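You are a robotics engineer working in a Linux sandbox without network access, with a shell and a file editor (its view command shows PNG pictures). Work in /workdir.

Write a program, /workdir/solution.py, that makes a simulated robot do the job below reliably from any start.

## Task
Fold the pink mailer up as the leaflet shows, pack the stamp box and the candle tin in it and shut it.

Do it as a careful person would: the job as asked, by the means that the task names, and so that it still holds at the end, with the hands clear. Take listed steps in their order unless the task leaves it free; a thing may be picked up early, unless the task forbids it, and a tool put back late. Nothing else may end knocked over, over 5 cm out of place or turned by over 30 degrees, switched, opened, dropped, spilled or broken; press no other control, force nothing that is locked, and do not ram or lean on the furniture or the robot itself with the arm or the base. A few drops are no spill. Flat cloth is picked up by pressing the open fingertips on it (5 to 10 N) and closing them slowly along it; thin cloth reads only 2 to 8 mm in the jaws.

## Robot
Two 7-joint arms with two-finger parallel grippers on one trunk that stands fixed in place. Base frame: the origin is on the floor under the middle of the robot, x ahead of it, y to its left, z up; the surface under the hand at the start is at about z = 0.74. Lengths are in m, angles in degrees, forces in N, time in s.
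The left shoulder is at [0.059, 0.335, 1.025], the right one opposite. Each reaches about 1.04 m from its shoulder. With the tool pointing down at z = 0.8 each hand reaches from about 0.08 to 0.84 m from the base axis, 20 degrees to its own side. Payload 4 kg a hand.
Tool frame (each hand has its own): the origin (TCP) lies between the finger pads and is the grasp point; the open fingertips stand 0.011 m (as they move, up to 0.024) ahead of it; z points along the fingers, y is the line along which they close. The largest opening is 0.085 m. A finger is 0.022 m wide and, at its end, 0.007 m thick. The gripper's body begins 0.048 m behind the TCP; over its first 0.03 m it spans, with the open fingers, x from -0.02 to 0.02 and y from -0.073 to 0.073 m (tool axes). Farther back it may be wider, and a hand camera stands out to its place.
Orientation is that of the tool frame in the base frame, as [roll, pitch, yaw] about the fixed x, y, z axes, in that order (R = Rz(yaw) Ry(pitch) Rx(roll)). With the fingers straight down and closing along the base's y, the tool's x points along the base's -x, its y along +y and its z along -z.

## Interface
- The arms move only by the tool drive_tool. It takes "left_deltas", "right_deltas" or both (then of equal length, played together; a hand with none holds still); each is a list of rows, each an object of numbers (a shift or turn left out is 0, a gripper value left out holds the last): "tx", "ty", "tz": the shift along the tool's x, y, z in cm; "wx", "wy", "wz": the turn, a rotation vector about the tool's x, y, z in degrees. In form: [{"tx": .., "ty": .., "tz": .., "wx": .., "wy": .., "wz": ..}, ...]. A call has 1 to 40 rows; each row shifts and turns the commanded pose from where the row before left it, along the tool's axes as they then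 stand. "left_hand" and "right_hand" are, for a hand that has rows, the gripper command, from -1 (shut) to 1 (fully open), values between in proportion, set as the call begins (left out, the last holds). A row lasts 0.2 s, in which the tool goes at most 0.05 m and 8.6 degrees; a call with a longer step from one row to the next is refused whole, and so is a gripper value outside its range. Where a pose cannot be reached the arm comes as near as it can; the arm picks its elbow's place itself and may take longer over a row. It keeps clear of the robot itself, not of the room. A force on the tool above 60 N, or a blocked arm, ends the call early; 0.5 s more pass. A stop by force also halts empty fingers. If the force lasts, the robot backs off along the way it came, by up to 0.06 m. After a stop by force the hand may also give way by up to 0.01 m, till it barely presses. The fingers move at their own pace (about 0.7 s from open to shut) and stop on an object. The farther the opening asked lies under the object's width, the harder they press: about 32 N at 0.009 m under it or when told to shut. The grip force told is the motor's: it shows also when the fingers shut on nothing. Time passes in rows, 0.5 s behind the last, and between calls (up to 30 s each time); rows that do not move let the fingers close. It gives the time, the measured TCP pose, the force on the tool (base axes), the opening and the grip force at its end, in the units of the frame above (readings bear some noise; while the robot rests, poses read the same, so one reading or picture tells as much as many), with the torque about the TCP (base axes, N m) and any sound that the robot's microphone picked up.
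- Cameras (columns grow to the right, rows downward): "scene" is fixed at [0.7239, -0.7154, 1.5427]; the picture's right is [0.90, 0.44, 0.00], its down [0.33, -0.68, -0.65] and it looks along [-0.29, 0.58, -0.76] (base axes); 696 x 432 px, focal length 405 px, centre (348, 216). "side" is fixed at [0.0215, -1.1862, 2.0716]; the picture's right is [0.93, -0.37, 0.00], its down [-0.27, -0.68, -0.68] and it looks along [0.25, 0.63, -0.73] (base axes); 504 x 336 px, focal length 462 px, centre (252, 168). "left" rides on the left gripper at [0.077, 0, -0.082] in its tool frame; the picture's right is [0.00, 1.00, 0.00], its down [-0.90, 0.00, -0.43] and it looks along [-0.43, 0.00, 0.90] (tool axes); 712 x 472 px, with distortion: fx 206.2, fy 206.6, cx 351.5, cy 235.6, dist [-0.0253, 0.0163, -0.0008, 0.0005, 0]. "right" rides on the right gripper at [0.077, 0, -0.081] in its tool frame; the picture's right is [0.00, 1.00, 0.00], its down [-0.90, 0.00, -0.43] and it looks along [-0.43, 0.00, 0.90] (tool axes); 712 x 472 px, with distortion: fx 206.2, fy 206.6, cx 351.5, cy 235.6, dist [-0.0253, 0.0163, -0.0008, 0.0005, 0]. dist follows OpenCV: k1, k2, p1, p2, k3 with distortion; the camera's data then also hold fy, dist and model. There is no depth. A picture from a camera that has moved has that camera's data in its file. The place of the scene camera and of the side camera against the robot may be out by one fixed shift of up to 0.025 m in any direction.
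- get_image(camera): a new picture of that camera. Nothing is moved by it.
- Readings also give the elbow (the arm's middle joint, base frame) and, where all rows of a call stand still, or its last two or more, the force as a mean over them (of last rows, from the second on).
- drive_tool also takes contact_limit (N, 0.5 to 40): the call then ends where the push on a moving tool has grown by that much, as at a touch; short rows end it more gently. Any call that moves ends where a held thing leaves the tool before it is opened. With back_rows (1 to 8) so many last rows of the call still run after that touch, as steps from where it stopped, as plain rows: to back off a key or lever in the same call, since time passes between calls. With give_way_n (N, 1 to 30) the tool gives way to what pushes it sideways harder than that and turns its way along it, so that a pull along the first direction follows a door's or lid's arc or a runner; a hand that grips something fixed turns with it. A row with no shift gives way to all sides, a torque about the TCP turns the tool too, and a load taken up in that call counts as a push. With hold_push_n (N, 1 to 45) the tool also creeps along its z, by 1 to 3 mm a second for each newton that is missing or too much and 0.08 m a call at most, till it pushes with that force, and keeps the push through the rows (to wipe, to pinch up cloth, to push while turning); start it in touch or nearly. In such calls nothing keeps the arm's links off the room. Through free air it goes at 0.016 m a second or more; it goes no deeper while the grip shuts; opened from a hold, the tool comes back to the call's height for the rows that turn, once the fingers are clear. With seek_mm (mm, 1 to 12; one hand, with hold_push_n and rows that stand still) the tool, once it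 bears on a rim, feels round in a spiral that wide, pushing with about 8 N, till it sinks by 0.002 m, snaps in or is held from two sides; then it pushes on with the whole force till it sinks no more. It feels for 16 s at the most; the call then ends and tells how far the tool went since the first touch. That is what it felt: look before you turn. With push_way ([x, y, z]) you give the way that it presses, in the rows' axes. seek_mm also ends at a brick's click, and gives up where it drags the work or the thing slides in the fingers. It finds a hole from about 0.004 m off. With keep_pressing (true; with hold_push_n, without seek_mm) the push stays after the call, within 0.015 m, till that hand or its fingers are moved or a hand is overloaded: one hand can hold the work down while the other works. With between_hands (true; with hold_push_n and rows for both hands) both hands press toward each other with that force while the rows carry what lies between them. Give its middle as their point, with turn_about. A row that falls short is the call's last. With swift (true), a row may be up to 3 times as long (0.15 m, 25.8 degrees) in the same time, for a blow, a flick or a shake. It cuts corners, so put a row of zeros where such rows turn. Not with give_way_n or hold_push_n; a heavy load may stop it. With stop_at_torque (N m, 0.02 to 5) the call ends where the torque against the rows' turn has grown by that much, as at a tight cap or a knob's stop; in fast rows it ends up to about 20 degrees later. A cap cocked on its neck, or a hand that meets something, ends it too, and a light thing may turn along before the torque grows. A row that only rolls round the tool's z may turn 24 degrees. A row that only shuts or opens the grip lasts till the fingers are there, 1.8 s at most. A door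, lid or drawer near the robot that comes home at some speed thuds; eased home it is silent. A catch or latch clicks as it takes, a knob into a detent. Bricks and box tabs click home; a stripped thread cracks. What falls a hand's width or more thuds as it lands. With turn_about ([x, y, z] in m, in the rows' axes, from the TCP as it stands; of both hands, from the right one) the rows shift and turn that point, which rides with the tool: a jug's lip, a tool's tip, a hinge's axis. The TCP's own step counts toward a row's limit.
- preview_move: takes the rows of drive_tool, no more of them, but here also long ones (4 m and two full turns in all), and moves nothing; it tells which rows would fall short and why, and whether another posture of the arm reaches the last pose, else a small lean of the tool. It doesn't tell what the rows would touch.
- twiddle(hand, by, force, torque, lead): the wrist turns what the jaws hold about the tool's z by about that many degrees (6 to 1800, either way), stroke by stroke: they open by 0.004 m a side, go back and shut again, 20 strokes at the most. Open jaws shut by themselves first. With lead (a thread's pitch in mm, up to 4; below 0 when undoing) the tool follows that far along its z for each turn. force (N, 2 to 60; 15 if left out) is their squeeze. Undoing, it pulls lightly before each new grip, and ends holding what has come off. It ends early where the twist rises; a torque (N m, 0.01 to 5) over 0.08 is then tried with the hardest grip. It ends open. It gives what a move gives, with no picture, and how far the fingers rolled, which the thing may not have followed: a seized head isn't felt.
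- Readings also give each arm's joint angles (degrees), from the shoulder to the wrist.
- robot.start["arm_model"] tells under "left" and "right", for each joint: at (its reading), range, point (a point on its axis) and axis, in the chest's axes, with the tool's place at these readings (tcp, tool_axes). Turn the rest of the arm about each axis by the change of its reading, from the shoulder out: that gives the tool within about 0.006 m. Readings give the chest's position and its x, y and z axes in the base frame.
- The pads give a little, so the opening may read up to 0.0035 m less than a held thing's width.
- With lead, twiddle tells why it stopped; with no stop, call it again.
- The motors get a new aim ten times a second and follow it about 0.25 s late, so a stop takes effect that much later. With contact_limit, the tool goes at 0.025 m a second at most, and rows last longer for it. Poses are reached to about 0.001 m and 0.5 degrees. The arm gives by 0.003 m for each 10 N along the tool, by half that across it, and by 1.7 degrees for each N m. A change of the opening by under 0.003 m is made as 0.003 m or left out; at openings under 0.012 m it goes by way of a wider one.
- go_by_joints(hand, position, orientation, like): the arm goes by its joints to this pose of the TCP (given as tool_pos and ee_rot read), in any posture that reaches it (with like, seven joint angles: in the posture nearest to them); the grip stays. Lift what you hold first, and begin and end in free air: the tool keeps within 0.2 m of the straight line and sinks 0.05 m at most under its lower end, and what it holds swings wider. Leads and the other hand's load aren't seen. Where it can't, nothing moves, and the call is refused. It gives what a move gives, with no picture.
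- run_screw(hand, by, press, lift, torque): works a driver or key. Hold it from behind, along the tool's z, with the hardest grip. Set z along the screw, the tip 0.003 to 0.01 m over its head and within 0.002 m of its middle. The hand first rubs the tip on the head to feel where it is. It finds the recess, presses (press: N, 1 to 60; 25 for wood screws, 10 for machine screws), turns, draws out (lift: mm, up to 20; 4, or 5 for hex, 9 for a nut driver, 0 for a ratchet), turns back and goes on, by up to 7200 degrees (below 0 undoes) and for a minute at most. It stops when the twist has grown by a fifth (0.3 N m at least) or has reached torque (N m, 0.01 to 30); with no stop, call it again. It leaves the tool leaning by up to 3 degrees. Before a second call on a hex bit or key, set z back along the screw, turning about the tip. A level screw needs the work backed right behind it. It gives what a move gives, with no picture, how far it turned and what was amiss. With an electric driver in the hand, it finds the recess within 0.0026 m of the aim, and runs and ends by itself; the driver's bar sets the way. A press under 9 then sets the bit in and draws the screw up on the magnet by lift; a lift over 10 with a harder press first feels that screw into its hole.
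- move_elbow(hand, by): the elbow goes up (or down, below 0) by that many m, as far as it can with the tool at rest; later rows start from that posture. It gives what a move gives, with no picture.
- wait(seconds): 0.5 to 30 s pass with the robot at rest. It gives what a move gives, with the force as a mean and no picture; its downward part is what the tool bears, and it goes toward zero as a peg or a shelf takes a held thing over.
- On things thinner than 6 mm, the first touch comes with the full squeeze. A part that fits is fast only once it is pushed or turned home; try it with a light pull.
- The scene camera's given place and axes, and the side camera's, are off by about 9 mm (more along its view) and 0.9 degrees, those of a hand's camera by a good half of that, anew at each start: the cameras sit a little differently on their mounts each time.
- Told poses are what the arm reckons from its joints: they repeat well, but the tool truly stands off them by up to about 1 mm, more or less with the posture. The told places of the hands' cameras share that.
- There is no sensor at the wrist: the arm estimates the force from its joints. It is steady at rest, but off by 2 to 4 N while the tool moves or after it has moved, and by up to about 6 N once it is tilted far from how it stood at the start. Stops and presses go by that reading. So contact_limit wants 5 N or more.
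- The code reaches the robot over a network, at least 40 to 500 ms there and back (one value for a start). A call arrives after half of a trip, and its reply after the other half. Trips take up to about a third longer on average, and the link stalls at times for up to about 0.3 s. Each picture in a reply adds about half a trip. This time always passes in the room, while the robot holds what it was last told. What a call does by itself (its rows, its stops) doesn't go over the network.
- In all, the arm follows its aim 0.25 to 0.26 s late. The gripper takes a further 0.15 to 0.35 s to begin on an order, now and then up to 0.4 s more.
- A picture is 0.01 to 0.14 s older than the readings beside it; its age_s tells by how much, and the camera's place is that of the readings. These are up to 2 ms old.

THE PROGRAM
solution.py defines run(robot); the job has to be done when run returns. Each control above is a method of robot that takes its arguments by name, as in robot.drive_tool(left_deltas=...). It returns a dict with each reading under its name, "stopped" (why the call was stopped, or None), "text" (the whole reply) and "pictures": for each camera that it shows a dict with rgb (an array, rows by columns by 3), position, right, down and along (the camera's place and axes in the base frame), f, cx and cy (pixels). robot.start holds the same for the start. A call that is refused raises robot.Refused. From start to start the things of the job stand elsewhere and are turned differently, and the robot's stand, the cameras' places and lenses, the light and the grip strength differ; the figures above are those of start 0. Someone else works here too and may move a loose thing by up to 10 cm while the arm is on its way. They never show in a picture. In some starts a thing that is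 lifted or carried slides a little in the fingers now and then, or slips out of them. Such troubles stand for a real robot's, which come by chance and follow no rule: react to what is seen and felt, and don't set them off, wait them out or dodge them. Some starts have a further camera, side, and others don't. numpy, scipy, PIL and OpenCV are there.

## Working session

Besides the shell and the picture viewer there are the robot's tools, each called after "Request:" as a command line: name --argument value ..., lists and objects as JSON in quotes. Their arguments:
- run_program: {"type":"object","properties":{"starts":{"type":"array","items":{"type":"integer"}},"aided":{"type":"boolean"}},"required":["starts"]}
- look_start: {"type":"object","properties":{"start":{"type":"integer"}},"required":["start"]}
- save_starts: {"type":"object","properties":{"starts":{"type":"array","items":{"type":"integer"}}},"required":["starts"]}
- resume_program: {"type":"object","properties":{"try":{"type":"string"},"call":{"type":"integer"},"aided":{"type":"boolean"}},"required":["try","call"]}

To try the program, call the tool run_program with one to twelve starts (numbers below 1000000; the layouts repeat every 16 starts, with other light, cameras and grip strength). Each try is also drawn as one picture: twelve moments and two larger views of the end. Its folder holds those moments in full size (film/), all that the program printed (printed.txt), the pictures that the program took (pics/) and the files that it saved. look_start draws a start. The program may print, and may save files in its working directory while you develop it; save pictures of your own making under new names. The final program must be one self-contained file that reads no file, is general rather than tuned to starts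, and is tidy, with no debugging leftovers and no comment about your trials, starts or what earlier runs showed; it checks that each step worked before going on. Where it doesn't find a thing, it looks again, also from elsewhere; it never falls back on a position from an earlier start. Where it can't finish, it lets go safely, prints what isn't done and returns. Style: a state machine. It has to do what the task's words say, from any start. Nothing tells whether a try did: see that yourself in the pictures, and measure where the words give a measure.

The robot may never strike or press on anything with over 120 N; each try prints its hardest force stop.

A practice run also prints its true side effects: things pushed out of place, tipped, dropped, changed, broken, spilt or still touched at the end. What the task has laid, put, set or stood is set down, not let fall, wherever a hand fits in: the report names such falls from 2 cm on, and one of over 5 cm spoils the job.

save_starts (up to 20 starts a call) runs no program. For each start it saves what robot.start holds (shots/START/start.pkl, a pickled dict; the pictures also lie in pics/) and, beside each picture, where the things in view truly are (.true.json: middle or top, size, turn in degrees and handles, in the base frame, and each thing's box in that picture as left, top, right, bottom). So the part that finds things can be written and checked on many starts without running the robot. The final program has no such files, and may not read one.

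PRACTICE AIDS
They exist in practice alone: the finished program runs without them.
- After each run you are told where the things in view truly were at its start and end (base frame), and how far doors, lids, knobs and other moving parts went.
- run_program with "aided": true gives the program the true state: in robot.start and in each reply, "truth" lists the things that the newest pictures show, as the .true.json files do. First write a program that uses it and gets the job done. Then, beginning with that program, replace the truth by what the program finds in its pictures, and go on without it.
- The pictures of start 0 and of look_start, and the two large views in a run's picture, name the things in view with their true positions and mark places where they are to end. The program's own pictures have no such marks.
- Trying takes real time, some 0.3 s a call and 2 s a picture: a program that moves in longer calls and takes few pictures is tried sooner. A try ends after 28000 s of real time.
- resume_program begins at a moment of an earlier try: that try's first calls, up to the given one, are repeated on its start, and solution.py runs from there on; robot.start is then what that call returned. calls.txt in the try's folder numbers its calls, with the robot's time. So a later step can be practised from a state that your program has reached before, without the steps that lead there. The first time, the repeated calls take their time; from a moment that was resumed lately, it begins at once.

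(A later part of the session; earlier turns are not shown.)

```bash
cd /workdir; cat src/d_job.py
```

```text
# ---------------------------------------------------------------------------- the job

SURVEY_POSES = ((330, 450, 280, 0, 0, 0), (170, 430, 250, 0, 25, 0), (130, 400, 250, 90, 0, 0),
                (220, 450, 200, 180, 0, 0), (130, 560, 250, 270, 0, -15))
HOME = (250, -40, 250)              # where a hand may turn, clear of the upright lid
SIDE_LOOKS = ((150, -30, 200, 0, 20, 0), (230, -70, 300, 0, 15, 0))
FRONT_LOOKS = ((190, -50, 210, 270, 0, 0), (170, -30, 320, 270, 0, 0))
ROBOT_CLEARANCE = 165.0             # card must not come nearer to the robot than this x
ITEM_CLEARANCE = 385.0              # items nearer to the middle line than this are put aside
MID_CARD = CARD / 2

# Where the finger stands while it folds an ear, for the back (1) and the front (-1):
# the ear's angle, the finger's distance from the crease, its leans and its heading.
EAR_TRACKS = {1: ((-34, 39, 38, 14, -15), (0, 39, 38, 14, -15), (30, 38, 39, 6, -15),
                  (60, 37, 37, -6, -20), (90, 36, 30, -14, -30), (120, 36, 20, -18, -40),
                  (140, 36, 13, -19, -45), (165, 36, 8, -20, -45)),
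              -1: ((-40, 37, 8, -18, 270), (0, 37, 10, -18, 270), (30, 37, 18, -15, 270),
                   (60, 36, 27, -12, 270), (90, 36, 32, -8, 270), (120, 36, 33, -3, 270),
                   (140, 36, 33, 3, 270), (165, 36, 33, 8, 270))}


class Section:
    """Poses in an upright plane across a crease; r runs outward from the floor's middle."""

    def __init__(self, outward, offset, heading):
        self.outward = np.array([*outward, 0.0])
        self.offset = np.array([*offset, 0.0])
        self.heading = heading

    def at(self, r, z, lean=0.0, face=0.0):
        """The pose that brings the finger face this far outward of the tips' middle to (r, z)."""
        tip = self.offset + self.outward * (r - face * cosd(lean)) + UP * (z + face * sind(lean))
        return np.r_[tip, self.heading, self.outward[:2] * lean]


def behind_wall(section, angle, lean=0.0, gap=0.0):
    """The closed fingers against the outside of the front or the back wall."""
    radius, out = WALL - 11, MID_CARD + gap
    return section.at(FLOOR_Y + radius * cosd(angle) + out * sind(angle),
                      MID_CARD + radius * sind(angle) - out * cosd(angle), lean, -FINGER_HALF_WIDTH)


def behind_ear(end, angle):
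    """The closed fingers low against the outside of an ear."""
    angles, *columns = np.transpose(EAR_TRACKS[end])
    radius, lean_x, lean_y, heading = (np.interp(angle, angles, column) for column in columns)
    normal = np.array([sind(angle), end * cosd(angle), 0]) @ tool_axes(heading, lean_x, lean_y)
    gap = MID_CARD + np.abs(normal[:2]) @ (FINGER_HALF_WIDTH, FINGER_THICKNESS)
    bearing = angle - np.degrees(np.arcsin(gap / radius))
    return np.array([EAR_X + radius * cosd(bearing), end * (FLOOR_Y - radius * sind(bearing)), 12,
                     heading, lean_x, lean_y])


def on_lid(angle, radius):
    """Y and Z of a point on the outside of the lid, while the back wall stands."""
    return np.array([FLOOR_Y + 0.5 - radius * sind(angle) + MID_CARD * cosd(angle),
                     WALL + MID_CARD + radius * cosd(angle) + MID_CARD * sind(angle)])


def astride_lid(lid, flap, tilt, opening):
    """One open finger on the lid and the other on the flap, which it keeps tucked under."""
    def direction(angle):
        return np.array([cosd(angle), sind(angle)])

    crease = on_lid(lid, LID) - MID_CARD * direction(lid)
    span = opening * direction(tilt) - MID_CARD * (direction(lid) - direction(lid + flap))
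    _, along = np.linalg.solve(np.c_[direction(lid - 90), -direction(lid + flap + 90)], span)
    front = crease + along * direction(lid + flap + 90) + MID_CARD * direction(lid + flap)
    return np.r_[0, front + direction(tilt) * opening / 2, 0, 0, -tilt]


def rear_finger_on_lid(lid, tilt, opening):
    middle = on_lid(lid, 66) - opening / 2 * np.array([cosd(tilt), sind(tilt)])
    return np.r_[0, middle, 0, 0, -tilt]


class Job:
    """What is known of the scene, and the moves of the job."""

    def __init__(self, robot):
        self.rig = Rig(robot)
        self.right, self.left = self.hands = self.rig.hands
        self.mounts = {hand: dict.fromkeys(range(6), 0.0) for hand in self.hands}
        self.mailer = Thing("mailer", mailer_panels(), "pink", MID_CARD, CARD)
        self.stamp = Thing("stamp box", stamp_panels(), "pale", STAMP_HEIGHT, creases=-90.0)
        self.tin = Thing("candle tin", tin_panels(), "pale", TIN_HEIGHT)
        self.locked = set()
        self.table_edge = self.obstacle = None

    # ------------------------------------------------------------------------ looking

    def view(self, hand):
        picture = self.rig.robot.get_image(camera=hand.name)["pictures"][hand.name]
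        return View(picture, self.mounts[hand])

    def survey(self):
        """Find everything, and learn from the flat blank how the two cameras are mounted."""
        mailer = self.mailer
        self.rig.frame = Frame(0, 0, NOMINAL_TABLE_Z, SQUARE_YAW)
        views = [self.view(hand) for hand in self.hands]
        self.rig.move({hand: [hand.pose()] for hand in self.hands}, opening=0)
        for pose in SURVEY_POSES:
            for hand in self.hands:
                hand.jump(pose)
                views.append(self.view(hand))
        mailer.state.update(x=500.0, y=0.0, z=NOMINAL_TABLE_Z, yaw=0.0)
        search(mailer, views[:2] + views[4:8], 240, 12, np.arange(-180, 180, 6))
        place = dict(x=50, y=50, yaw=20)
        fit(mailer, views, place, (14, 10, 8))
        matched, in_sight = fit(mailer, views, dict(place, z=10), (12, 10, 6, 4, 3, 3),
                                self.mounts.values())
        if matched < max(500, 0.8 * in_sight):
            for mount in self.mounts.values():
                mount.update(dict.fromkeys(mount, 0.0))
            raise Trouble("the flat mailer was not found")
        for item in (self.stamp, self.tin):
            item.state.update(x=500.0, y=0.0, z=mailer["z"])
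            if not locate_item(item, views, 680):
                raise Trouble(f"the {item.name} was not found")
        self.table_edge, self.obstacle = measure_table(views, mailer["z"], (self.stamp, self.tin))
        self.face_mailer()

    def face_mailer(self):
        """Give hand poses in the mailer's axes, or square to the robot while it lies askew."""
        mailer = self.mailer
        mailer.state["yaw"] = SQUARE_YAW + wrap(mailer["yaw"] - SQUARE_YAW)
        askew = abs(mailer["yaw"] - SQUARE_YAW) > 20
        self.rig.frame = Frame(mailer["x"], mailer["y"], mailer["z"],
                               SQUARE_YAW if askew else mailer["yaw"])

    def locate_mailer(self, views, creases):
        mailer = self.mailer
        spreads = {crease: 6 for crease in mailer.creases
                   if crease not in self.locked and "top" not in crease}
        spreads.update(x=20, y=20, yaw=8)
        expected = dict(mailer.state)
        for far in (False, True):
            if far:
                search(mailer, views, 140, 7, np.arange(-45, 46, 5))
            for reaches in ((10, 6, 4), (6, 4, 3, 3)):
                for crease in creases:
                    scan(mailer, views, crease, expected[crease])
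                matched, in_sight = fit(mailer, views, spreads, reaches)
            if matched > max(50, 0.68 * in_sight):
                mailer.state.update({crease: max(mailer[crease], 0.0)
                                     for crease in mailer.creases if "wall" in crease})
                self.face_mailer()
                return True
            mailer.state.update(expected)
        return False

    def look(self, creases=()):
        """Find the mailer with the free hands; the named creases may stand at any angle."""
        views = []
        for attempt in range(2):
            for hand in self.hands:
                if not hand.holding:
                    looks = SIDE_LOOKS if hand.pose()[3] < 135 else FRONT_LOOKS
                    self.home(hand, looks[attempt][3])
                    hand.glide(looks[attempt], opening=0)
                    views.append(self.view(hand))
            if self.locate_mailer(views, creases):
                return
        raise Trouble("the mailer is not seen where it should be")

    def find_item(self, hand, item):
        """Look down on an item's last place, then from higher up and from all sides."""
        x, y, _ = hand.from_base(item.frame.origin)
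        self.home(hand, 270)
        if x > 190:
            hand.glide((x, y + 25, 250, 270, 0, 0), (x, y + 25, 130, 270, 0, 0), opening=0)
            if locate_item(item, [self.view(hand)], 140):
                return
        views = []
        for pose in ((40, -45, 250, 270, 0, 0), (330, 0, 280, 270, 0, 0), (330, 0, 280, 0, 0, 0)):
            self.home(hand, pose[3])
            hand.glide(pose, opening=0)
            views.append(self.view(hand))
        if not locate_item(item, views, 400):
            raise Trouble(f"the {item.name} is not in sight")

    # ------------------------------------------------------------------------ holding

    def home(self, hand, heading):
        """Draw a hand back from the mailer and turn its camera to this heading."""
        if abs(hand.pose()[3] - heading) < 2 and hand.pose()[2] > 190 and hand.read("joint angles")[5] > 0:
            return
        hand.rise(200)
        hand.glide((*HOME, hand.pose()[3], 0, 0))
        hand.jump((*HOME, heading, 0, 0))

    def hold(self, hand, pose, force, opening=0, pull=(0, 0)):
        """Pin the mailer to the table.  pull takes up in advance what the other hand will push."""
        if hand.holding:
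            if np.abs(hand.tip[:2] - pose[:2]).max() < 8 and hand.force[2] > 0.6 * force:
                return
            self.let_go(hand)
        self.home(hand, pose[3])
        hand.glide(shifted(pose, 0, 0, 200 - pose[2]), shifted(pose, 0, 0, 50), opening=opening)
        if hand.touch_down(pose[2] + 12, 8, 5):
            raise Trouble("something lies where the mailer is to be held")
        hand.glide(shifted(pose, 0, 0, 10))
        free = hand.force
        hand.touch_down(pose[2] - 5)
        hand.holding = True
        hand.stay(**hand.pushing(force), keep_pressing=True)
        for _ in range(3):
            rest = (hand.force - free)[:2] + pull
            if np.linalg.norm(rest) < 2.5:
                break
            hand.yield_to(rest, **hand.pushing(force), keep_pressing=True)
        self.look()
        if np.abs(hand.tip[:2] - pose[:2]).max() > 8:
            raise Trouble("the mailer moved before it was held")

    def hold_outer_wall(self, hand):
        self.hold(hand, (150, 0, 4, 0, 25, 0), HOLD_N, opening=HOLD_W)

    def hold_side(self, hand):
        """Pinch a finished side wall and press it down a little."""
        if hand.holding:
            return
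        self.home(hand, 270)
        hand.glide((90, -37, 200, 270, 0, -25), (90, -37, 110, 270, 0, -25), opening=28)
        hand.glide((90, -15, 38, 270, 0, -25), step=25)
        hand.holding = True
        hand.grip(0)
        if not 6 < hand.width < 14:
            raise Trouble(f"the {hand.name} hand missed the side wall")
        hand.stay(**hand.pushing(12), keep_pressing=True)
        self.look()

    def let_go(self, hand):
        """Ease off, open the fingers if they pinch, and draw back along them."""
        hand.relax()
        hand.holding = False
        if hand.opening < 20 and hand.width > 1:
            hand.grip(28)
        _, _, _, heading, lean_x, lean_y = pose = hand.pose()
        back = -tool_axes(heading, lean_x, lean_y)[:, 2]
        hand.glide(shifted(pose, *(UP * 20)), shifted(pose, *(UP * 20 + back * 70)), step=25)

    def let_go_of_mailer(self):
        for hand in self.hands:
            if hand.holding:
                self.let_go(hand)

    # ------------------------------------------------------------------------ making room

    def pick(self, hand, item, width):
        """Grip an item from above; gives the pose in which it is held."""
        self.find_item(hand, item)
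        for _ in range(3):
            x, y, _ = hand.from_base(item.frame.origin)
            turn = 0 if item is self.tin else hand.side * (item["yaw"] - self.rig.frame.yaw) - 270
            turn = (turn + 155) % 180 - 155 if item is self.stamp else 0
            pose = np.r_[x, y, item.level / 2, 270 + turn, 12 * sind(turn), -12 * cosd(turn)]
            hand.glide(shifted(pose, 0, 0, 120), shifted(pose, 0, 0, 50), opening=FULL_OPENING)
            if not locate_item(item, [self.view(hand)], 24):
                self.find_item(hand, item)
            elif np.abs(hand.from_base(item.frame.origin)[:2] - pose[:2]).max() < 5:
                break
        else:
            raise Trouble(f"the {item.name} does not stay in its place")
        pose[:2] = hand.from_base(item.frame.origin)[:2]
        hand.glide(shifted(pose, 0, 0, 30), opening=width + 24)
        if hand.touch_down(pose[2], 8, 5):
            raise Trouble(f"the fingers came down on the {item.name}")
        hand.grip(width - 4)
        hand.opening = width
        if hand.read("grip_force") < 3:
            raise Trouble(f"the {item.name} was missed")
        hand.load = item
        return pose

    def set_down(self, hand, lowest, room):
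        """Lower the load till it stands, open the fingers by room and lift them off."""
        item = hand.load
        hand.touch_down(lowest, 5, 3)
        item.state["x"], item.state["y"], _ = self.rig.frame.to_base(hand.tip * hand.mirror)
        hand.load = None
        hand.grip(hand.opening + room)
        hand.glide(shifted(hand.pose(), 0, -9, 110), step=25)

    def is_aside(self, item):
        return abs(item["y"]) > ITEM_CLEARANCE

    def put_aside(self, item, width):
        """Move an item out of the way of the blank and of the hands."""
        if self.is_aside(item):
            return
        hand = self.right if item["y"] < self.mailer["y"] else self.left
        pose = self.pick(hand, item, width)
        x = np.clip(item["x"], self.table_edge + 90, self.obstacle - 120)
        spot = hand.from_base((x, -hand.side * (ITEM_CLEARANCE + 35), item["z"]))
        hand.move(shifted(pose, 0, 0, 12), np.r_[spot[:2], pose[2] + 12, pose[3:]], step=25)
        self.set_down(hand, pose[2] - 8, 20)
        self.find_item(hand, item)

    def free_span(self, turn):
        """Between which x the floor's middle may lie while the blank is turned by this much."""
        mailer = self.mailer
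        rim = next(mailer.rims(mailer.frame.origin + UP * 500)) - mailer.frame.origin
        reach = np.array([rim @ rot_z(angle)[0] for angle in np.linspace(0, turn, 8)])
        return ROBOT_CLEARANCE - reach.min(), self.obstacle - 12 - reach.max()

    def drag(self, x, y):
        """One stroke with both hands pressed on the blank, towards lying square at (x, y)."""
        mailer, frame = self.mailer, self.rig.frame
        skew = mailer["yaw"] - SQUARE_YAW
< truncated lines 311-420 >
...self.bring_to("front", 3)
        self.hold(self.rig.other(hand), (-118, -22, 6, 0, 30, 0), 35, pull=(-6, 0))
        crease = FLOOR_X + WALL + WALL_TOP
        self.lift_edge(hand, Section((1, 0), (0, -22), 0), crease, INNER_WALL, 14, 80)
        self.let_go_of_mailer()

    def lift_flap(self):
        self.bring_to("lid", 1.5)
        self.hold(self.left, (0, 135, 6, 0, 25, -15), 40, pull=(0, 7))
        self.lift_edge(self.right, Section((0, 1), (10, 0), 90), FLOOR_Y + WALL + LID, FLAP, 16, 84)
        self.let_go_of_mailer()

    def pinch_upright(self, hand, section, panel, length, grip_height):
        """Hook a raised end panel with one open finger, stand it up and pinch it."""
        axes, origin = self.mailer.placed()[panel]
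        way = axes[:, 1] @ self.rig.frame.axes * hand.mirror
        slope = np.degrees(np.arctan2(way[2], way @ section.outward))
        r, z = hand.from_base(origin) @ section.outward, hand.from_base(origin)[2] - MID_CARD

        def hook(angle, gap, below):
            return section.at(r + (length + gap) * cosd(angle), z + length * sind(angle) - below, 0, 20)

        self.home(hand, section.heading)
        above = hook(slope, 10, -60)
        hand.glide(shifted(above, 0, 0, max(0, 200 - above[2])), above, opening=40)
        hand.glide(hook(slope, 10, 14), step=25)
        if slope < 60:
            hand.move(hook(slope, -2, 14), hook(60, -1, 16), hook(80, 0, 22), step=8)
        hand.move(section.at(r, z + grip_height), step=10)
        hand.grip(0)
        if hand.width < 0.3:
            raise Trouble(f"the {panel} was missed")

    def raise_back_wall(self):
        """Carry lid and back wall up by the flap and well over, so that they stay up."""
        hand, section = self.right, Section((0, 1), (-20, 0), 0)

        def arc(angle):
            radius = WALL + LID - 1
            return section.at(FLOOR_Y + radius * cosd(angle), MID_CARD + radius * sind(angle) + 29)

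        self.bring_to("lid", 2.5)
        self.hold_outer_wall(self.left)
        self.pinch_upright(hand, section, "flap", FLAP, 30)
        angles = (10, 20, 35, 50, 65, 80, 95, 110, 125, 137)
        hand.move(*(arc(angle) for angle in angles if angle > self.mailer["back wall"]), step=14)
        self.rig.wait(3)
        hand.move(*map(arc, (120, 105, 90, 74)), step=20)
        hand.grip(30)
        hand.glide(shifted(arc(74), 0, 0, 50))

    def overfold_back_wall(self):
        """Card springs back, so a crease is held far beyond the angle at which it is to rest."""
        hand, section = self.right, Section((0, 1), (-30, 0), 90)

        def push(angle, gap=0):
            return behind_wall(section, angle, np.clip(128 - angle, 0, 38), gap)

        self.hold_outer_wall(self.left)
        self.home(hand, 0)
        behind = push(70, 28)
        beside = shifted(behind, 260)
        hand.glide((230, 90, 240, 0, 0, 0), (230, 100, 110, 90, 0, 20), beside, behind, opening=0)
        hand.move(*map(push, (70, 85, 100, 115, 130, 140, 150, 157)), step=10)
        self.rig.wait(8)
        hand.move(*map(push, (140, 120, 100, 85)), behind, step=14)
        hand.glide(beside, (230, 80, 140, 90, 0, 0))

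    def overfold_front_wall(self):
        hand, section = self.right, Section((0, -1), (-30, 0), 270)
        push = partial(behind_wall, section)
        self.bring_to("box", 2)
        self.hold_outer_wall(self.left)
        self.home(hand, 270)
        angle = min(self.mailer["front wall"], 70)
        start = section.at(FLOOR_Y + WALL * cosd(angle) + 9, WALL * sind(angle) - 11, 0, -FINGER_HALF_WIDTH)
        hand.glide((150, -130, 140, 270, 0, 0), shifted(start, 0, -2, 70), opening=0)
        hand.glide(start, step=25)
        hand.move(*map(push, (70, 90, 110, 120, 130, 140, 150, 157)), step=10)
        self.rig.wait(8)
        hand.move(*map(push, (130, 110, 90, 70)), step=14)
        hand.glide(section.at(90, 110))

    def fold_ear(self, hand, end):
        push = partial(behind_ear, end)
        self.bring_to("box", 3)
        if hand.holding:
            self.let_go(hand)
        self.hold_outer_wall(self.rig.other(hand))
        start = push(EAR_TRACKS[end][0][0])
        self.home(hand, start[3])
        if end > 0:
            hand.glide(shifted(start, 110, -20, 130, 0, -20, -13), shifted(start, 50, 0, 50), opening=0)
        else:
            hand.glide(shifted(start, 60, 0, 130), shifted(start, 0, 0, 40), opening=0)
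        hand.glide(start, step=25)
        hand.move(*map(push, (*range(-15, 151, 15), 160)), step=10)
        self.rig.wait(8)
        hand.move(*map(push, (140, 120, 100, 80)), step=14)
        hand.glide(shifted(push(80), 20, 0, 25), shifted(push(80), 100, -10, 130, 0, -20))

    def straighten_walls(self):
        """Folding the ears leaves both walls leaning out; push them upright again."""
        hand = self.right

        def at(y, z):
            return (35, y, z, 270, 0, 0)

        if hand.holding:
            self.let_go(hand)
        self.hold_outer_wall(self.left)
        self.home(hand, 270)
        hand.glide(at(-92, 200), at(-92, 110), opening=0)
        hand.glide(at(-92, 48), step=25)
        hand.move(at(-62, 48), step=8)
        self.rig.wait(2)
        hand.glide(at(-85, 48), at(-85, 100), at(0, 250), at(120, 250), at(120, 192))
        hand.move(at(52, 192), step=12)
        self.rig.wait(2)
        hand.glide(at(90, 192), at(90, 250), (180, 0, 250, 270, 0, 0), step=20)

    def steady_for_side(self, hand):
        other = self.rig.other(hand)
        if hand.holding:
            self.let_go(hand)
        if f"{other.name} outer wall" in self.locked:
            self.hold_side(other)
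        else:
            self.hold_outer_wall(other)

    def raise_side_wall(self, hand):
        section = Section((1, 0), (0, -5), 270)

        def arc(angle):
            radius = WALL + WALL_TOP - 0.5
            return section.at(FLOOR_X + radius * cosd(angle), MID_CARD + radius * sind(angle) + 33)

        self.steady_for_side(hand)
        self.pinch_upright(hand, section, f"{hand.name} inner wall", INNER_WALL, 34)
        angles = (10, 20, 30, 45, 60, 75, 88)
        hand.move(*(arc(angle) for angle in angles if angle > self.mailer[f"{hand.name} outer wall"]),
                  step=10)
        self.rig.wait(3)
        hand.move(arc(70), arc(50), step=14)
        hand.grip(30)
        hand.glide(shifted(arc(50), 0, 0, 50))

    def roll_side_wall(self, hand):
        """One finger rolls the inner wall over and down while the other backs the outer wall."""
        wide = 46

        def at(x, z, opening=wide):
            return (x + opening / 2, 24, z + 5, 270, 0, -34)

        def over(angle):
            return at(EAR_X + 6.5 - 42 * sind(angle), WALL + 2 + 42 * cosd(angle))

        self.steady_for_side(hand)
        self.home(hand, 270)
        hand.glide(at(195, 170), at(195, 92), opening=wide)
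        hand.move(at(160, 96), at(130, 102), at(100, 106), step=14)
        hand.move(*map(over, (15, 30, 45, 60, 75)), at(97 - wide, 66), step=10)
        hand.move(at(97 - wide, 24), step=8)
        for opening in (34, 22):
            hand.move(*[at(96 - opening, 22, opening)] * 3, opening=opening)
        hand.move(*[at(EAR_X, 20, 0)] * 6, opening=0)
        for _ in range(3):
            hand.stay(12, **hand.pushing(40))
        self.let_go(hand)

    # ------------------------------------------------------------------------ packing

    def is_packed(self, item, least_x=-65):
        self.look()
        self.look_inside(self.right if item is self.stamp else self.left, item)
        x, y, _ = self.mailer.frame.from_base(item.frame.origin)
        return least_x < x < 65 and abs(y) < 28

    def look_inside(self, hand, item):
        self.home(hand, 270)
        hand.glide((40, -45, 210, 270, 0, 0), (20, -45, 150, 270, 0, 0), opening=0)
        if not locate_item(item, [self.view(hand)], 40):
            self.find_item(hand, item)

    def pack(self, item, width, x):
        """Carry an item round the wings and set it on the floor at this X."""
        self.let_go_of_mailer()
        self.look()
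        hand = self.right if item["y"] < self.mailer["y"] else self.left
        pose = self.pick(hand, item, width)
        x *= hand.side

        def at(x, y, above):
            return (x, y, pose[2] + above, 270, 0, -12)

        hand.move(shifted(pose, 0, 0, 15), at(240, -30, 15), at(160, -20, 15), at(150, -15, 85),
                  at(100, -10, 85), at(x, 4, 85), step=30)
        hand.glide(at(x, 4, 70))
        self.set_down(hand, pose[2] - 4, 7)

    def shove_stamp_box(self):
        """The open fingers cannot set the box near a wall, so it is pushed there."""
        hand = self.right

        def at(x, z):
            return (x, 4, z, 270, 0, -12)

        start = hand.from_base(self.stamp.frame.origin)[0] - STAMP_WIDTH / 2 - 16
        hand.glide(at(start, 100), opening=0)
        hand.touch_down(12, 8, 5)
        hand.move(at(17, 12), step=8)
        hand.glide(at(11, 12), at(11, 120), step=25)

    # ------------------------------------------------------------------------ shutting

    def fold_flap(self):
        """Pinch the flap from the side and twist it forward."""
        hand = self.right

        def at(angle, x=55):
            return (x, FLOOR_Y + 1 - 32 * sind(angle), WALL + MID_CARD + LID + 32 * cosd(angle), angle, 90, 0)

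        self.hold_side(self.left)
        self.home(hand, 0)
        hand.glide((260, 0, 240, 0, 0, 0), at(0, 200), at(0, 120), opening=30)
        hand.glide(at(0), step=20)
        hand.grip(0)
        hand.move(*map(at, range(0, 126, 25)), *map(at, (100, 80, 65)))
        hand.grip(30)
        hand.glide(at(65, 170), (240, 0, 220, 0, 0, 0))

    def fold_wing(self, hand):
        """Sweep a wing round with one finger, then squeeze it against the lid like pliers."""
        wide = 46

        def at(x, y, opening=wide):
            return (x, y + opening / 2, 125, 180, 90, 0)

        def arc(angle):
            return at(LID_X + 40 * cosd(angle) + MID_CARD * sind(angle), FLOOR_Y + 7.5 - 40 * sind(angle))

        if hand.holding:
            self.let_go(hand)
            self.look()
        self.hold_side(self.rig.other(hand))
        self.home(hand, 0)
        hand.glide((260, 0, 240, 0, 0, 0), (200, 52, 200, 0, 90, 0), shifted(at(190, 72), 0, 0, 60),
                   at(190, 72), opening=wide)
        hand.glide(at(120, 72))
        hand.move(*map(arc, range(0, 91, 15)), at(62, 60 - wide), at(48, 57 - wide), step=10)
        for opening in (30, 18):
            hand.move(*[at(48, 55 - opening, opening)] * 3, opening=opening)
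        self.rig.wait(8)
        hand.move(*[at(48, 57 - wide)] * 4, opening=wide)
        hand.glide(at(100, 60 - wide), at(190, 60 - wide), step=20)
        hand.glide((240, -40, 220, 180, 0, 0))

    def shut_lid(self):
        """Bring the lid down with the flap held under, then press it home."""
        hand, wide = self.left, 46
        self.let_go_of_mailer()
        self.look()
        self.hold(self.right, (97, 10, WALL + 3, 0, 22, 0), 30)
        self.home(hand, 0)
        start = astride_lid(0, 110, -20, wide)
        hand.glide((240, 0, 260, 0, 0, 0), shifted(start, 0, 5, 100), shifted(start, 0, 5, 50), opening=wide)
        hand.move(shifted(start, 0, 3, 20), start,
                  *(astride_lid(lid, 112, 0.9 * lid - 20, wide) for lid in (15, 30, 45, 55, 60, 64)), step=8)
        hand.move(*(rear_finger_on_lid(lid, tilt, wide) for lid, tilt in ((66, 25), (72, 10), (80, 0), (90, -8))),
                  step=8)
        self.rig.wait(3)
        hand.glide(shifted(hand.pose(), 0, 0, 70), step=10)
        self.let_go_of_mailer()
        self.rig.wait(5)

    def recover(self):
        """After trouble: put down what is carried, let go and draw both hands back."""
        for hand in self.hands:
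            hand.resync()
            if hand.load and hand.read("grip_force") > 3:
                self.set_down(hand, 0, 7)
            hand.load = None
            if hand.holding or hand.pose()[2] < 190 or hand.width > 0.3:
                self.let_go(hand)


# ---------------------------------------------------------------------------- the state machine

State = namedtuple("State", "goal act reached")
TRIES = 3
HOLD_N, HOLD_W = 30, 66


def states_of(job):
    """The states in their order, each with its move and the check that lets the next begin."""
    stamp, tin, right, left = job.stamp, job.tin, job.right, job.left

    def folded(least, crease, angle, **more):
        return partial(job.has_folded, {crease: angle, **more}, least)

    yield State("find the things", job.survey, lambda: job.table_edge is not None)
    for item, width in ((stamp, STAMP_WIDTH), (tin, TIN_WIDTH)):
        yield State(f"put the {item.name} aside", partial(job.put_aside, item, width),
                    partial(job.is_aside, item))
    yield State("lay the blank square", partial(job.bring_to, "front"), partial(job.lies_at, "front"))
    yield State("lift the front wall", job.lift_front_wall, folded(25, "front wall", 43))
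    for hand in (right, left):
        yield State(f"lift the {hand.name} inner wall", partial(job.lift_inner_wall, hand),
                    folded(20, f"{hand.name} inner wall", 35))
    yield State("lift the flap", job.lift_flap, folded(25, "flap", 45))
    yield State("raise the back wall", job.raise_back_wall, folded(60, "back wall", 73, flap=10))
    yield State("overfold the back wall", job.overfold_back_wall, folded(80, "back wall", 87))
    yield State("overfold the front wall", job.overfold_front_wall, folded(80, "front wall", 89))
    for hand in (left, right):
        for end, name in ((1, "back"), (-1, "front")):
            yield State(f"fold the {hand.name} {name} ear", partial(job.fold_ear, hand, end),
                        folded(82, f"{hand.name} {name} ear", 91))
    yield State("straighten the walls", job.straighten_walls, job.walls_stand)
    for hand in (right, left):
        yield State(f"raise the {hand.name} side wall", partial(job.raise_side_wall, hand),
                    folded(35, f"{hand.name} outer wall", 46, **{f"{hand.name} inner wall": 27}))
        yield State(f"roll the {hand.name} side wall", partial(job.roll_side_wall, hand),
                    partial(job.has_latched, hand))
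    yield State("pack the stamp box", partial(job.pack, stamp, STAMP_WIDTH, 15),
                partial(job.is_packed, stamp))
    yield State("shove the stamp box", job.shove_stamp_box, partial(job.is_packed, stamp, 42))
    yield State("pack the candle tin", partial(job.pack, tin, TIN_WIDTH, -19),
                partial(job.is_packed, tin))
    yield State("fold the flap", job.fold_flap, folded(50, "flap", 62))
    for hand in (right, left):
        yield State(f"fold the {hand.name} wing", partial(job.fold_wing, hand),
                    folded(85, f"{hand.name} wing", 92))
    yield State("shut the lid", job.shut_lid, folded(84, "lid", 89, flap=91))
```

```bash
cd /workdir; sed -n 305,425p src/d_job.py
```

```text
        return ROBOT_CLEARANCE - reach.min(), self.obstacle - 12 - reach.max()

    def drag(self, x, y):
        """One stroke with both hands pressed on the blank, towards lying square at (x, y)."""
        mailer, frame = self.mailer, self.rig.frame
        skew = mailer["yaw"] - SQUARE_YAW
        turn = np.clip(-skew, -50, 50)
        nearest, farthest = self.free_span(turn)
        if abs(skew) > 8:
            x = min(max(x, nearest, self.table_edge + 125), farthest - 10)
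            if mailer["x"] > farthest:
                turn = 0.0
        bearing = np.clip(skew, -25, 25)
        pivot, radius = ((0, 0, 0), 142) if bearing == skew else ((0, 15, 0), 108)
        pivot = mailer.frame.to_base(pivot) - mailer.frame.origin
        shift = np.array([x - mailer["x"], y - mailer["y"], 0])

        def pose(hand, share, height):
            share *= 1.15       # the card lags behind the fingers
            spoke = rot_z(SQUARE_YAW + bearing)[:, 0] * hand.side * radius
            point = mailer.frame.origin + shift * share + rot_z(turn * share) @ (pivot + spoke)
            heading = hand.side * (SQUARE_YAW + bearing + turn * share - frame.yaw)
            return np.r_[hand.from_base(point)[:2], height, heading,
                         22 * cosd(heading), 22 * sind(heading)]

        for hand in self.hands:
            self.home(hand, 0)
        self.rig.move({hand: [pose(hand, 0, 190), pose(hand, 0, 45)] for hand in self.hands},
                      opening=0, free=True)
        if self.rig.move({hand: [pose(hand, 0, 12)] for hand in self.hands}, 5, contact_limit=8):
            raise Trouble("something lies where the blank is to be pressed")
        self.rig.move({hand: [hand.pose()] * 4 for hand in self.hands}, hold_push_n=12)
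        paths = {hand: [pose(hand, share, hand.tip[2]) for share in np.linspace(0.2, 1, 5)]
                 for hand in self.hands}
        self.rig.move(paths, 8, hold_push_n=12)
        self.rig.move({hand: [shifted(hand.pose(), 0, 0, 100)] for hand in self.hands}, free=True)
        mailer.state.update(x=x, y=y, yaw=mailer["yaw"] + turn)

    def station(self, name):
        """Where the mailer has to lie so that the hands reach it and find table beside it."""
        edge, far = self.table_edge, self.obstacle
        return {"front": (min(edge + 160, far - 285), 0.0),
                "lid": (max(min(far - 360, 405), edge + 50), -40.0),
                "box": (np.clip(490, edge + 70, far - 190), 0.0)}[name]

    def lies_at(self, station, slack=1.0):
        mailer, (x, y) = self.mailer, self.station(station)
        return (abs(mailer["x"] - x) < 8 * slack and abs(mailer["y"] - y) < 20 * slack
                and abs(mailer["yaw"] - SQUARE_YAW) < 2.5 * slack)

    def bring_to(self, station, slack=0.0):
        """Drag the blank to a station unless it lies there within this much slack."""
        if self.lies_at(station, slack):
            return
        self.let_go_of_mailer()
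        for _ in range(8):
            self.look()
            if self.lies_at(station):
                return
            self.drag(*self.station(station))
        raise Trouble("the blank does not follow the fingers")

    # ------------------------------------------------------------------------ folding

    def has_folded(self, angles, least):
        """Look how far these creases have come; the first must stand at least this far."""
        self.mailer.state.update({crease: float(angle) for crease, angle in angles.items()})
        self.look(angles)
        return self.mailer[next(iter(angles))] >= least

    def walls_stand(self):
        return (self.has_folded({"front wall": 89, "back wall": 88}, 85)
                and self.mailer["back wall"] >= 85)

    def has_latched(self, hand):
        """A side wall springs outward again unless its tab sits in the slot."""
        outer, top, inner, *ears = (f"{hand.name} {part}" for part in (
            "outer wall", "wall top", "inner wall", "front ear", "back ear"))
        self.mailer.state[top] = 90.0
        if not self.has_folded({outer: 90, inner: 90}, 82):
            self.mailer.state[top] = 0.0
            return False
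        self.locked.update((outer, top, inner, *ears))
        self.mailer.state.update(dict.fromkeys(self.locked, 90.0))
        return True

    def lift_edge(self, hand, section, crease, length, force, top):
        """Raise a flat panel by pushing the side of the closed fingers against its cut edge."""
        def at(r, z):
            return section.at(r, z, -2, -FINGER_HALF_WIDTH)

        self.home(hand, section.heading)
        start = crease + length + 7
        hand.glide(at(start, 200), at(start, 80), opening=0)
        hand.glide(at(start, 7), step=25)
        hand.touch_down(-7)
        table = hand.tip[2]
        hand.move(at(crease + length - 2, table - 1), step=5)
        hand.stay(**hand.pushing(force, -section.outward))
        pivot = hand.tip @ section.outward - FINGER_HALF_WIDTH - length

        def arc(angle, gap=0, below=0):
            return at(pivot + (length + gap) * cosd(angle), table + (length + gap) * sind(angle) - below)

        hand.move(*map(arc, (4, 8, 12, 16, 20, 25)), step=5, **hand.pushing(force, -section.outward))
        hand.move(arc(35, 1), arc(45, 3, 1), arc(55, 5, 4), arc(70, 6, 15), arc(top, 6, 21), step=8)
        hand.glide(arc(60, 6, 15), arc(35, 20), arc(35, 20, -50), step=15)

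    def lift_front_wall(self):
        self.bring_to("front", 1.5)
        self.hold(self.left, (20, 30, 6, 0, 30, 10), 40, pull=(0, -7))
        self.lift_edge(self.right, Section((0, -1), (-22, 0), 270), FLOOR_Y, WALL, 16, 84)
        self.let_go_of_mailer()

    def lift_inner_wall(self, hand):
        self.bring_to("front", 3)
        self.hold(self.rig.other(hand), (-118, -22, 6, 0, 30, 0), 35, pull=(-6, 0))
        crease = FLOOR_X + WALL + WALL_TOP
        self.lift_edge(hand, Section((1, 0), (0, -22), 0), crease, INNER_WALL, 14, 80)
        self.let_go_of_mailer()
```

```bash
cd /workdir; cat src/c_vision.py
```

```text
# ---------------------------------------------------------------------------- the things

CARD = 2.6
FLOOR_X, FLOOR_Y = 93.3, 51.5       # the creases round the floor
WALL, WALL_TOP, INNER_WALL = 63.0, 7.0, 61.0
EAR_X, LID_X, LID, FLAP = 90.0, 82.0, 100.0, 56.5
STAMP_LENGTH, STAMP_WIDTH, STAMP_HEIGHT = 75.0, 48.0, 22.0
TIN_WIDTH, TIN_HEIGHT = 56.0, 27.0


def unit(vectors):
    return vectors / np.linalg.norm(vectors, axis=-1, keepdims=True)


class Panel:
    """A flat convex piece.  Its own y runs away from the crease that joins it to its parent."""

    def __init__(self, outline, parent=None, at=(0, 0), turn=0.0):
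        self.parent, self.at, self.turn = parent, np.array([*at, 0.0]), rot_z(turn)
        self.corners = np.array(outline, float)
        sides = np.roll(self.corners, -1, axis=0) - self.corners
        self.normals = unit(sides[:, ::-1] * [1, -1])
        self.normals *= np.sign(self.normals[0] @ (self.corners[0] - self.corners.mean(0)))
        self.offsets = (self.normals * self.corners).sum(1)
        counts = np.ceil(np.linalg.norm(sides, axis=1) / 6).astype(int)
        self.rim = np.vstack([corner + np.outer((np.arange(count) + 0.5) / count, side)
                              for corner, side, count in zip(self.corners, sides, counts)])
        self.outward = np.repeat(self.normals, counts, axis=0)

    def covers(self, points, margin=0.0):
        return (points[:, :2] @ self.normals.T - self.offsets).max(1) < margin


def strip(half_width, end, start=0.0):
    return [(-half_width, start), (half_width, start), (half_width, end), (-half_width, end)]


def mailer_panels():
    ear = np.array([(3, 0), (60.5, 0), (59.5, 21), (45, 47), (3, 47)])
    wing = np.array([(0, 0), (7.5, 18), (21, 36), (45, 54), (75, 54), (93.5, 0)])
    flap = np.array([(77.5, 0), (77.5, 37), (73, 48), (66, 54), (57, FLAP)])
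    flap = np.vstack([flap, flap[::-1] * [-1, 1]])
    panels = {"floor": Panel(strip(FLOOR_X, FLOOR_Y, -FLOOR_Y)),
              "front wall": Panel(strip(EAR_X, WALL), "floor", (0, -FLOOR_Y), 180),
              "back wall": Panel(strip(EAR_X, WALL), "floor", (0, FLOOR_Y)),
              "lid": Panel(strip(LID_X, LID), "back wall", (0, WALL)),
              "flap": Panel(flap, "lid", (0, LID))}
    for name, side in (("right", 1), ("left", -1)):
        outer, top = f"{name} outer wall", f"{name} wall top"
        panels.update({
            outer: Panel(strip(52.5, WALL), "floor", (side * FLOOR_X, 0), -90 * side),
            top: Panel(strip(49, WALL_TOP), outer, (0, WALL)),
            f"{name} inner wall": Panel(strip(47, INNER_WALL), top, (0, WALL_TOP)),
            f"{name} front ear": Panel(ear * [side, 1], "front wall", (-side * EAR_X, 0), 90 * side),
            f"{name} back ear": Panel(ear * [-side, 1], "back wall", (side * EAR_X, 0), -90 * side),
            f"{name} wing": Panel(wing * [-side, 1], "lid", (side * LID_X, 0), -90 * side)})
    return panels


def stamp_panels():
    x, y = STAMP_LENGTH / 2, STAMP_WIDTH / 2
    panels = {"top": Panel(strip(x, y, -y))}
    for turn, at, half in ((0, (0, y), x), (90, (-x, 0), y), (180, (0, -y), x), (270, (x, 0), y)):
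        panels[f"side {turn}"] = Panel(strip(half, STAMP_HEIGHT), "top", at, turn)
    return panels


def tin_panels():
    angles = np.arange(0, 360, 10)
    return {"top": Panel(TIN_WIDTH / 2 * np.c_[cosd(angles), sind(angles)])}


class Thing:
    """A tree of panels, with its place and the angle of each crease in state."""

    def __init__(self, name, panels, colour, level, thickness=0.0, creases=0.0):
        self.name, self.panels, self.colour, self.thickness = name, panels, colour, thickness
        self.creases = [key for key, panel in panels.items() if panel.parent]
        self.state = dict.fromkeys(self.creases, creases)
        self.state.update(x=0.0, y=0.0, z=NOMINAL_TABLE_Z, yaw=0.0)
        self.level = level
        self.owner = np.repeat(list(panels), [len(panel.rim) for panel in panels.values()])

    def __getitem__(self, key):
        return self.state[key]

    @property
    def frame(self):
        return Frame(self["x"], self["y"], self["z"], self["yaw"])

    def placed(self):
        """Axes and origin of every panel in the base frame."""
        frames = {}
        for name, panel in self.panels.items():
            if panel.parent:
                axes, origin = frames[panel.parent]
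                frames[name] = axes @ panel.turn @ rot_x(self[name]), origin + axes @ panel.at
            else:
                frames[name] = self.frame.axes, self.frame.origin + UP * self.level
        return frames

    def rims(self, eye, inset=0.0):
        """Points round each panel's face that is turned to the eye, with outward and normal."""
        parts = []
        for panel, (axes, origin) in zip(self.panels.values(), self.placed().values()):
            normal = axes[:, 2] * np.sign((eye - origin) @ axes[:, 2])
            outward = panel.outward @ axes[:, :2].T
            points = origin + panel.rim @ axes[:, :2].T + normal * self.thickness / 2
            parts.append((points - inset * outward, outward, np.tile(normal, (len(points), 1))))
        return map(np.vstack, zip(*parts))

    def first_hit(self, eye, points):
        """Where each ray first meets another panel, in parts of the way to its point."""
        nearest = np.full(len(points), np.inf)
        for name, (axes, origin) in self.placed().items():
            start, rays = (eye - origin) @ axes, (points - eye) @ axes
            share = (np.sign(start[2]) * self.thickness / 2 - start[2]) / (rays[:, 2] + 1e-9)
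            hit = self.panels[name].covers(start + rays * share[:, None], self.thickness / 2)
            nearest = np.where(hit & (share > 0) & (self.owner != name),
                               np.minimum(nearest, share), nearest)
        return nearest

    def edges(self, view):
        """The rim points at which the thing's colour ends in this view.

        Gives their numbers, the points, and steps of one pixel across and along the edge.
        Against more card, an edge shows only where its pale cut face is turned to the eye.
        """
        eye = view.eye
        points, outward, normal = self.rims(eye)
        sight = unit(points - eye)
        pixel = np.linalg.norm(points - eye, axis=1, keepdims=True) / view.focal
        along = np.cross(normal, outward)
        across = unit(np.cross(sight, along))
        across *= np.sign((across * outward).sum(1, keepdims=True)) * pixel
        cut_face = -(sight * outward).sum(1) * self.thickness / pixel[:, 0] > 0.8
        behind = self.first_hit(eye, points + 3 * across)
        usable = ((self.first_hit(eye, points - 2 * across) > 1)
                  & (np.isinf(behind) | (cut_face & (behind > 1.04)))
                  & ((sight * normal).sum(1) < -0.1))
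        return np.flatnonzero(usable), points[usable], across[usable], (along * pixel)[usable]


# ---------------------------------------------------------------------------- seeing

MOUNT_SPREAD = (5, 5, 5, 0.5, 0.5, 0.5)


class View:
    """A picture of a hand camera as colour maps: 1 on a thing, 0 off it, NaN where dark.

    mount holds how far the camera sits off its told place: a shift and a turn.
    """

    def __init__(self, picture, mount):
        self.picture, self.mount, self.focal = picture, mount, picture["f"]
        self.position = np.array(picture["position"]) * 1000
        self.axes = np.array([picture[key] for key in ("right", "down", "along")])
        red, green, blue = cv2.split(picture["rgb"].astype(np.float32) + 8)
        pink, warm = np.log(red * blue / green ** 2), np.log(red / blue)
        wood = (green > 110) & (warm > 0.33) & (pink < 0)
        if wood.sum() > 1000:
            pink, warm = pink - np.median(pink[wood]), warm - np.median(warm[wood])
        else:
            pink, warm = pink + 0.17, warm - 0.46
        card = np.clip(pink / 0.48, -0.1, 1.1)
        pale = np.clip(-warm / 0.3, 0, 1) * np.clip(1.4 - 1.8 * card, 0, 1)
        dark = np.maximum(red, green) < 70
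        table = (warm > -0.14) | (card > 0.6)
        self.maps = {name: np.where(dark, np.nan, values).astype(np.float32)
                     for name, values in (("pink", card), ("pale", pale), ("table", table))}

    @property
    def eye(self):
        return self.position + np.array([self.mount[i] for i in range(3)]) @ self.axes

    def camera_axes(self):
        turn = Rotation.from_rotvec([self.mount[i] for i in range(3, 6)], degrees=True)
        return turn.as_matrix() @ self.axes

    def project(self, points):
        local = (points - self.eye) @ self.camera_axes().T
        x, y = (np.clip(local[..., i] / np.maximum(local[..., 2], 1e-3), -3, 3) for i in (0, 1))
        k1, k2, p1, p2, k3 = self.picture.get("dist", np.zeros(5))
        r2 = x * x + y * y
        radial = 1 + r2 * (k1 + r2 * (k2 + r2 * k3))
        column = x * radial + 2 * p1 * x * y + p2 * (r2 + 2 * x * x)
        row = y * radial + 2 * p2 * x * y + p1 * (r2 + 2 * y * y)
        return (column * self.focal + self.picture["cx"],
                row * self.picture.get("fy", self.focal) + self.picture["cy"])

    def sample(self, colour, points):
        """A colour map read at a grid of points in the base frame."""
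        column, row = (values.astype(np.float32) for values in self.project(points))
        return cv2.remap(self.maps[colour], column, row, cv2.INTER_LINEAR, borderValue=np.nan)


def search(thing, views, reach, step, turns):
    """Move the thing to that place nearby where its outline stands out best in the views."""
    line = np.arange(-reach, reach + 1, step)
    shifts = np.array([(x, y, 0.0) for x in line for y in line])
    scores = np.zeros((len(turns), len(shifts)))
    origin = thing.frame.origin
    for view in views:
        numbers = thing.edges(view)[0]
        if not len(numbers):
            continue
        numbers = numbers[::len(numbers) // 70 + 1]
        sides = [next(thing.rims(view.eye, inset))[numbers] - origin for inset in (6, -6)]
        for score, turn in zip(scores, turns):
            inside, outside = (view.sample(thing.colour, origin + shifts[:, None] + side @ rot_z(turn).T)
                               for side in sides)
            score += np.nansum(inside - np.maximum(outside, 0.2), axis=1)
    turn, shift = np.unravel_index(scores.argmax(), scores.shape)
    for key, change in zip(("x", "y", "yaw"), (*shifts[shift, :2], turns[turn])):
        thing.state[key] += change


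def edge_drops(thing, view, reach):
    """How sharply the colour falls off across each edge, at half pixels up to reach from it."""
    numbers, points, across, along = thing.edges(view)
    offsets = np.arange(-reach - 1.5, reach + 1.6, 0.5)
    if not len(numbers):
        return numbers, points, across, along, offsets[3:-3], np.zeros((0, len(offsets) - 6))
    lines = points[:, None] + offsets[:, None] * across[:, None]
    colour = np.mean([view.sample(thing.colour, lines + shift * along[:, None])
                      for shift in (-1.5, 0, 1.5)], axis=0)
    drops = (colour[:, :-6] - colour[:, 6:]) * (colour[:, :-6] > 0.55)
    return numbers, points, across, along, offsets[3:-3], drops


def find_edges(thing, view, reach):
    """Rim points whose edge was found, the planes of sight through them, and the share found."""
    numbers, points, across, along, offsets, drops = edge_drops(thing, view, reach)
    in_sight = ~np.isnan(drops[:, np.abs(offsets) <= 1.5]).any(1)
    drops = np.nan_to_num(drops)
    peak = (drops * np.exp(-(offsets / (reach + 2)) ** 2)).argmax(1)
    height = drops[np.arange(len(peak)), peak]
    near = np.abs(offsets - offsets[peak, None]) <= 2
    weights = np.maximum(drops - 0.5 * height[:, None], 0) * near + 1e-9
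    found = points + across * (weights @ offsets / weights.sum(1))[:, None]
    planes = unit(np.cross(found - view.eye, along)) @ view.camera_axes().T
    good = in_sight & (height > 0.3)
    return numbers[good], planes[good], int(in_sight.sum())


def fit(thing, views, spreads, reaches=(10, 6, 4, 3, 3), mounts=()):
    """Adjust the values named in spreads until the thing's edges lie on those in the views.

    Gives the number of rim points that then match and the number that are in sight.
    """
    unknowns = [(thing.state, key, spread) for key, spread in spreads.items()]
    unknowns += [(mount, *entry) for mount in mounts for entry in enumerate(MOUNT_SPREAD)]
    prior = np.array([values[key] for values, key, _ in unknowns])
    stiffness = np.array([spread for *_, spread in unknowns], float) ** -2

    def misses(found):
        parts = []
        for view, (numbers, planes, _) in zip(views, found):
            points, _, _ = thing.rims(view.eye)
            sight = unit(points[numbers] - view.eye) @ view.camera_axes().T
            parts.append((sight * planes).sum(1) * view.focal)
        return np.concatenate(parts)

    for reach in reaches:
        found = [find_edges(thing, view, reach) for view in views]
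        miss = misses(found)
        slopes = np.zeros((len(miss), len(unknowns)))
        for column, (values, key, _) in enumerate(unknowns):
            values[key] += 0.01
            slopes[:, column] = (misses(found) - miss) / 0.01
            values[key] -= 0.01
        away = np.array([values[key] for values, key, _ in unknowns]) - prior
        change = np.zeros(len(unknowns))
        for _ in range(6):
            weights = 1 / (1 + ((miss + slopes @ change) / (reach / 3)) ** 2) ** 2
            change = -np.linalg.solve(slopes.T * weights @ slopes + np.diag(stiffness),
                                      slopes.T * weights @ miss + stiffness * away)
        for (values, key, _), amount in zip(unknowns, change):
            values[key] += amount
    return int((np.abs(misses(found)) < 1.5).sum()), sum(count for *_, count in found)


def scan(thing, views, crease, expected):
    """Set a crease to the angle at which the edges match best; a tie goes to the expected one."""
    angles = np.arange(-20.0, 131, 4)
    scores = -np.minimum(np.abs(angles - expected), 20) / 20
    for number, thing.state[crease] in enumerate(angles):
        for view in views:
            drops = edge_drops(thing, view, 2)[-1]
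            scores[number] += np.nansum(np.clip(drops.max(1), 0, 0.6) - 0.25)
    thing.state[crease] = angles[scores.argmax()]


def mean_map(views, colour, grid):
    seen = np.array([view.sample(colour, grid) for view in views])
    return np.nansum(seen, axis=0) / np.maximum(np.isfinite(seen).sum(0), 1)


def pale_spots(item, views, reach):
    """The places round an item's last one at which something small and pale shows best."""
    line = np.arange(-reach - 60.0, reach + 61, 5)
    grid = item.frame.origin + np.dstack([*np.meshgrid(line, line), np.full((len(line),) * 2, item.level)])
    pale = mean_map(views, "pale", grid)
    spot = cv2.GaussianBlur(pale, None, 3) - 1.5 * cv2.GaussianBlur(pale, None, 10)
    peaks = (spot == cv2.dilate(spot, np.ones((9, 9)))) & (spot > 0.1)
    return grid[peaks][np.argsort(-spot[peaks])[:6], :2]


def locate_item(item, views, reach):
    """Look for the stamp box or the tin this far round its last place."""
    last = dict(item.state)
    is_round = not item.creases
    turns = [0] if is_round else np.arange(-90, 90, 15)
    spreads = dict(x=20, y=20) if is_round else dict(x=20, y=20, yaw=15)
    best, best_score = last, 0
    for x, y in pale_spots(item, views, reach):
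        item.state.update(x=x, y=y)
        search(item, views, 16, 4, turns)
        matched, in_sight = fit(item, views, spreads, (6, 4, 3, 3))
        score = matched - 0.6 * in_sight - 6
        if score > best_score:
            best, best_score = dict(item.state), score
    item.state.update(best)
    return best is not last


def measure_table(views, level, items):
    """The x of the table's near edge, and of the foot of what stands behind the mailer."""
    xs, ys = np.arange(100.0, 1000, 4), np.arange(-280.0, 281, 8)
    grid = np.stack([*np.meshgrid(xs, ys), np.full((len(ys), len(xs)), level)], axis=-1)
    bare = mean_map(views, "table", grid) > 0.4
    for item in items:
        bare |= np.linalg.norm(grid - item.frame.origin, axis=-1) < 70
    bare = cv2.morphologyEx(bare.astype(np.uint8), cv2.MORPH_CLOSE, np.ones((3, 3)))
    near = np.argmax(bare.mean(0) > 0.6)
    blocked = (1 - bare).sum(0) * (xs > xs[near] + 300)
    return xs[near], xs[np.argmax(blocked >= 5)] if blocked.max() >= 5 else xs[-1]
```

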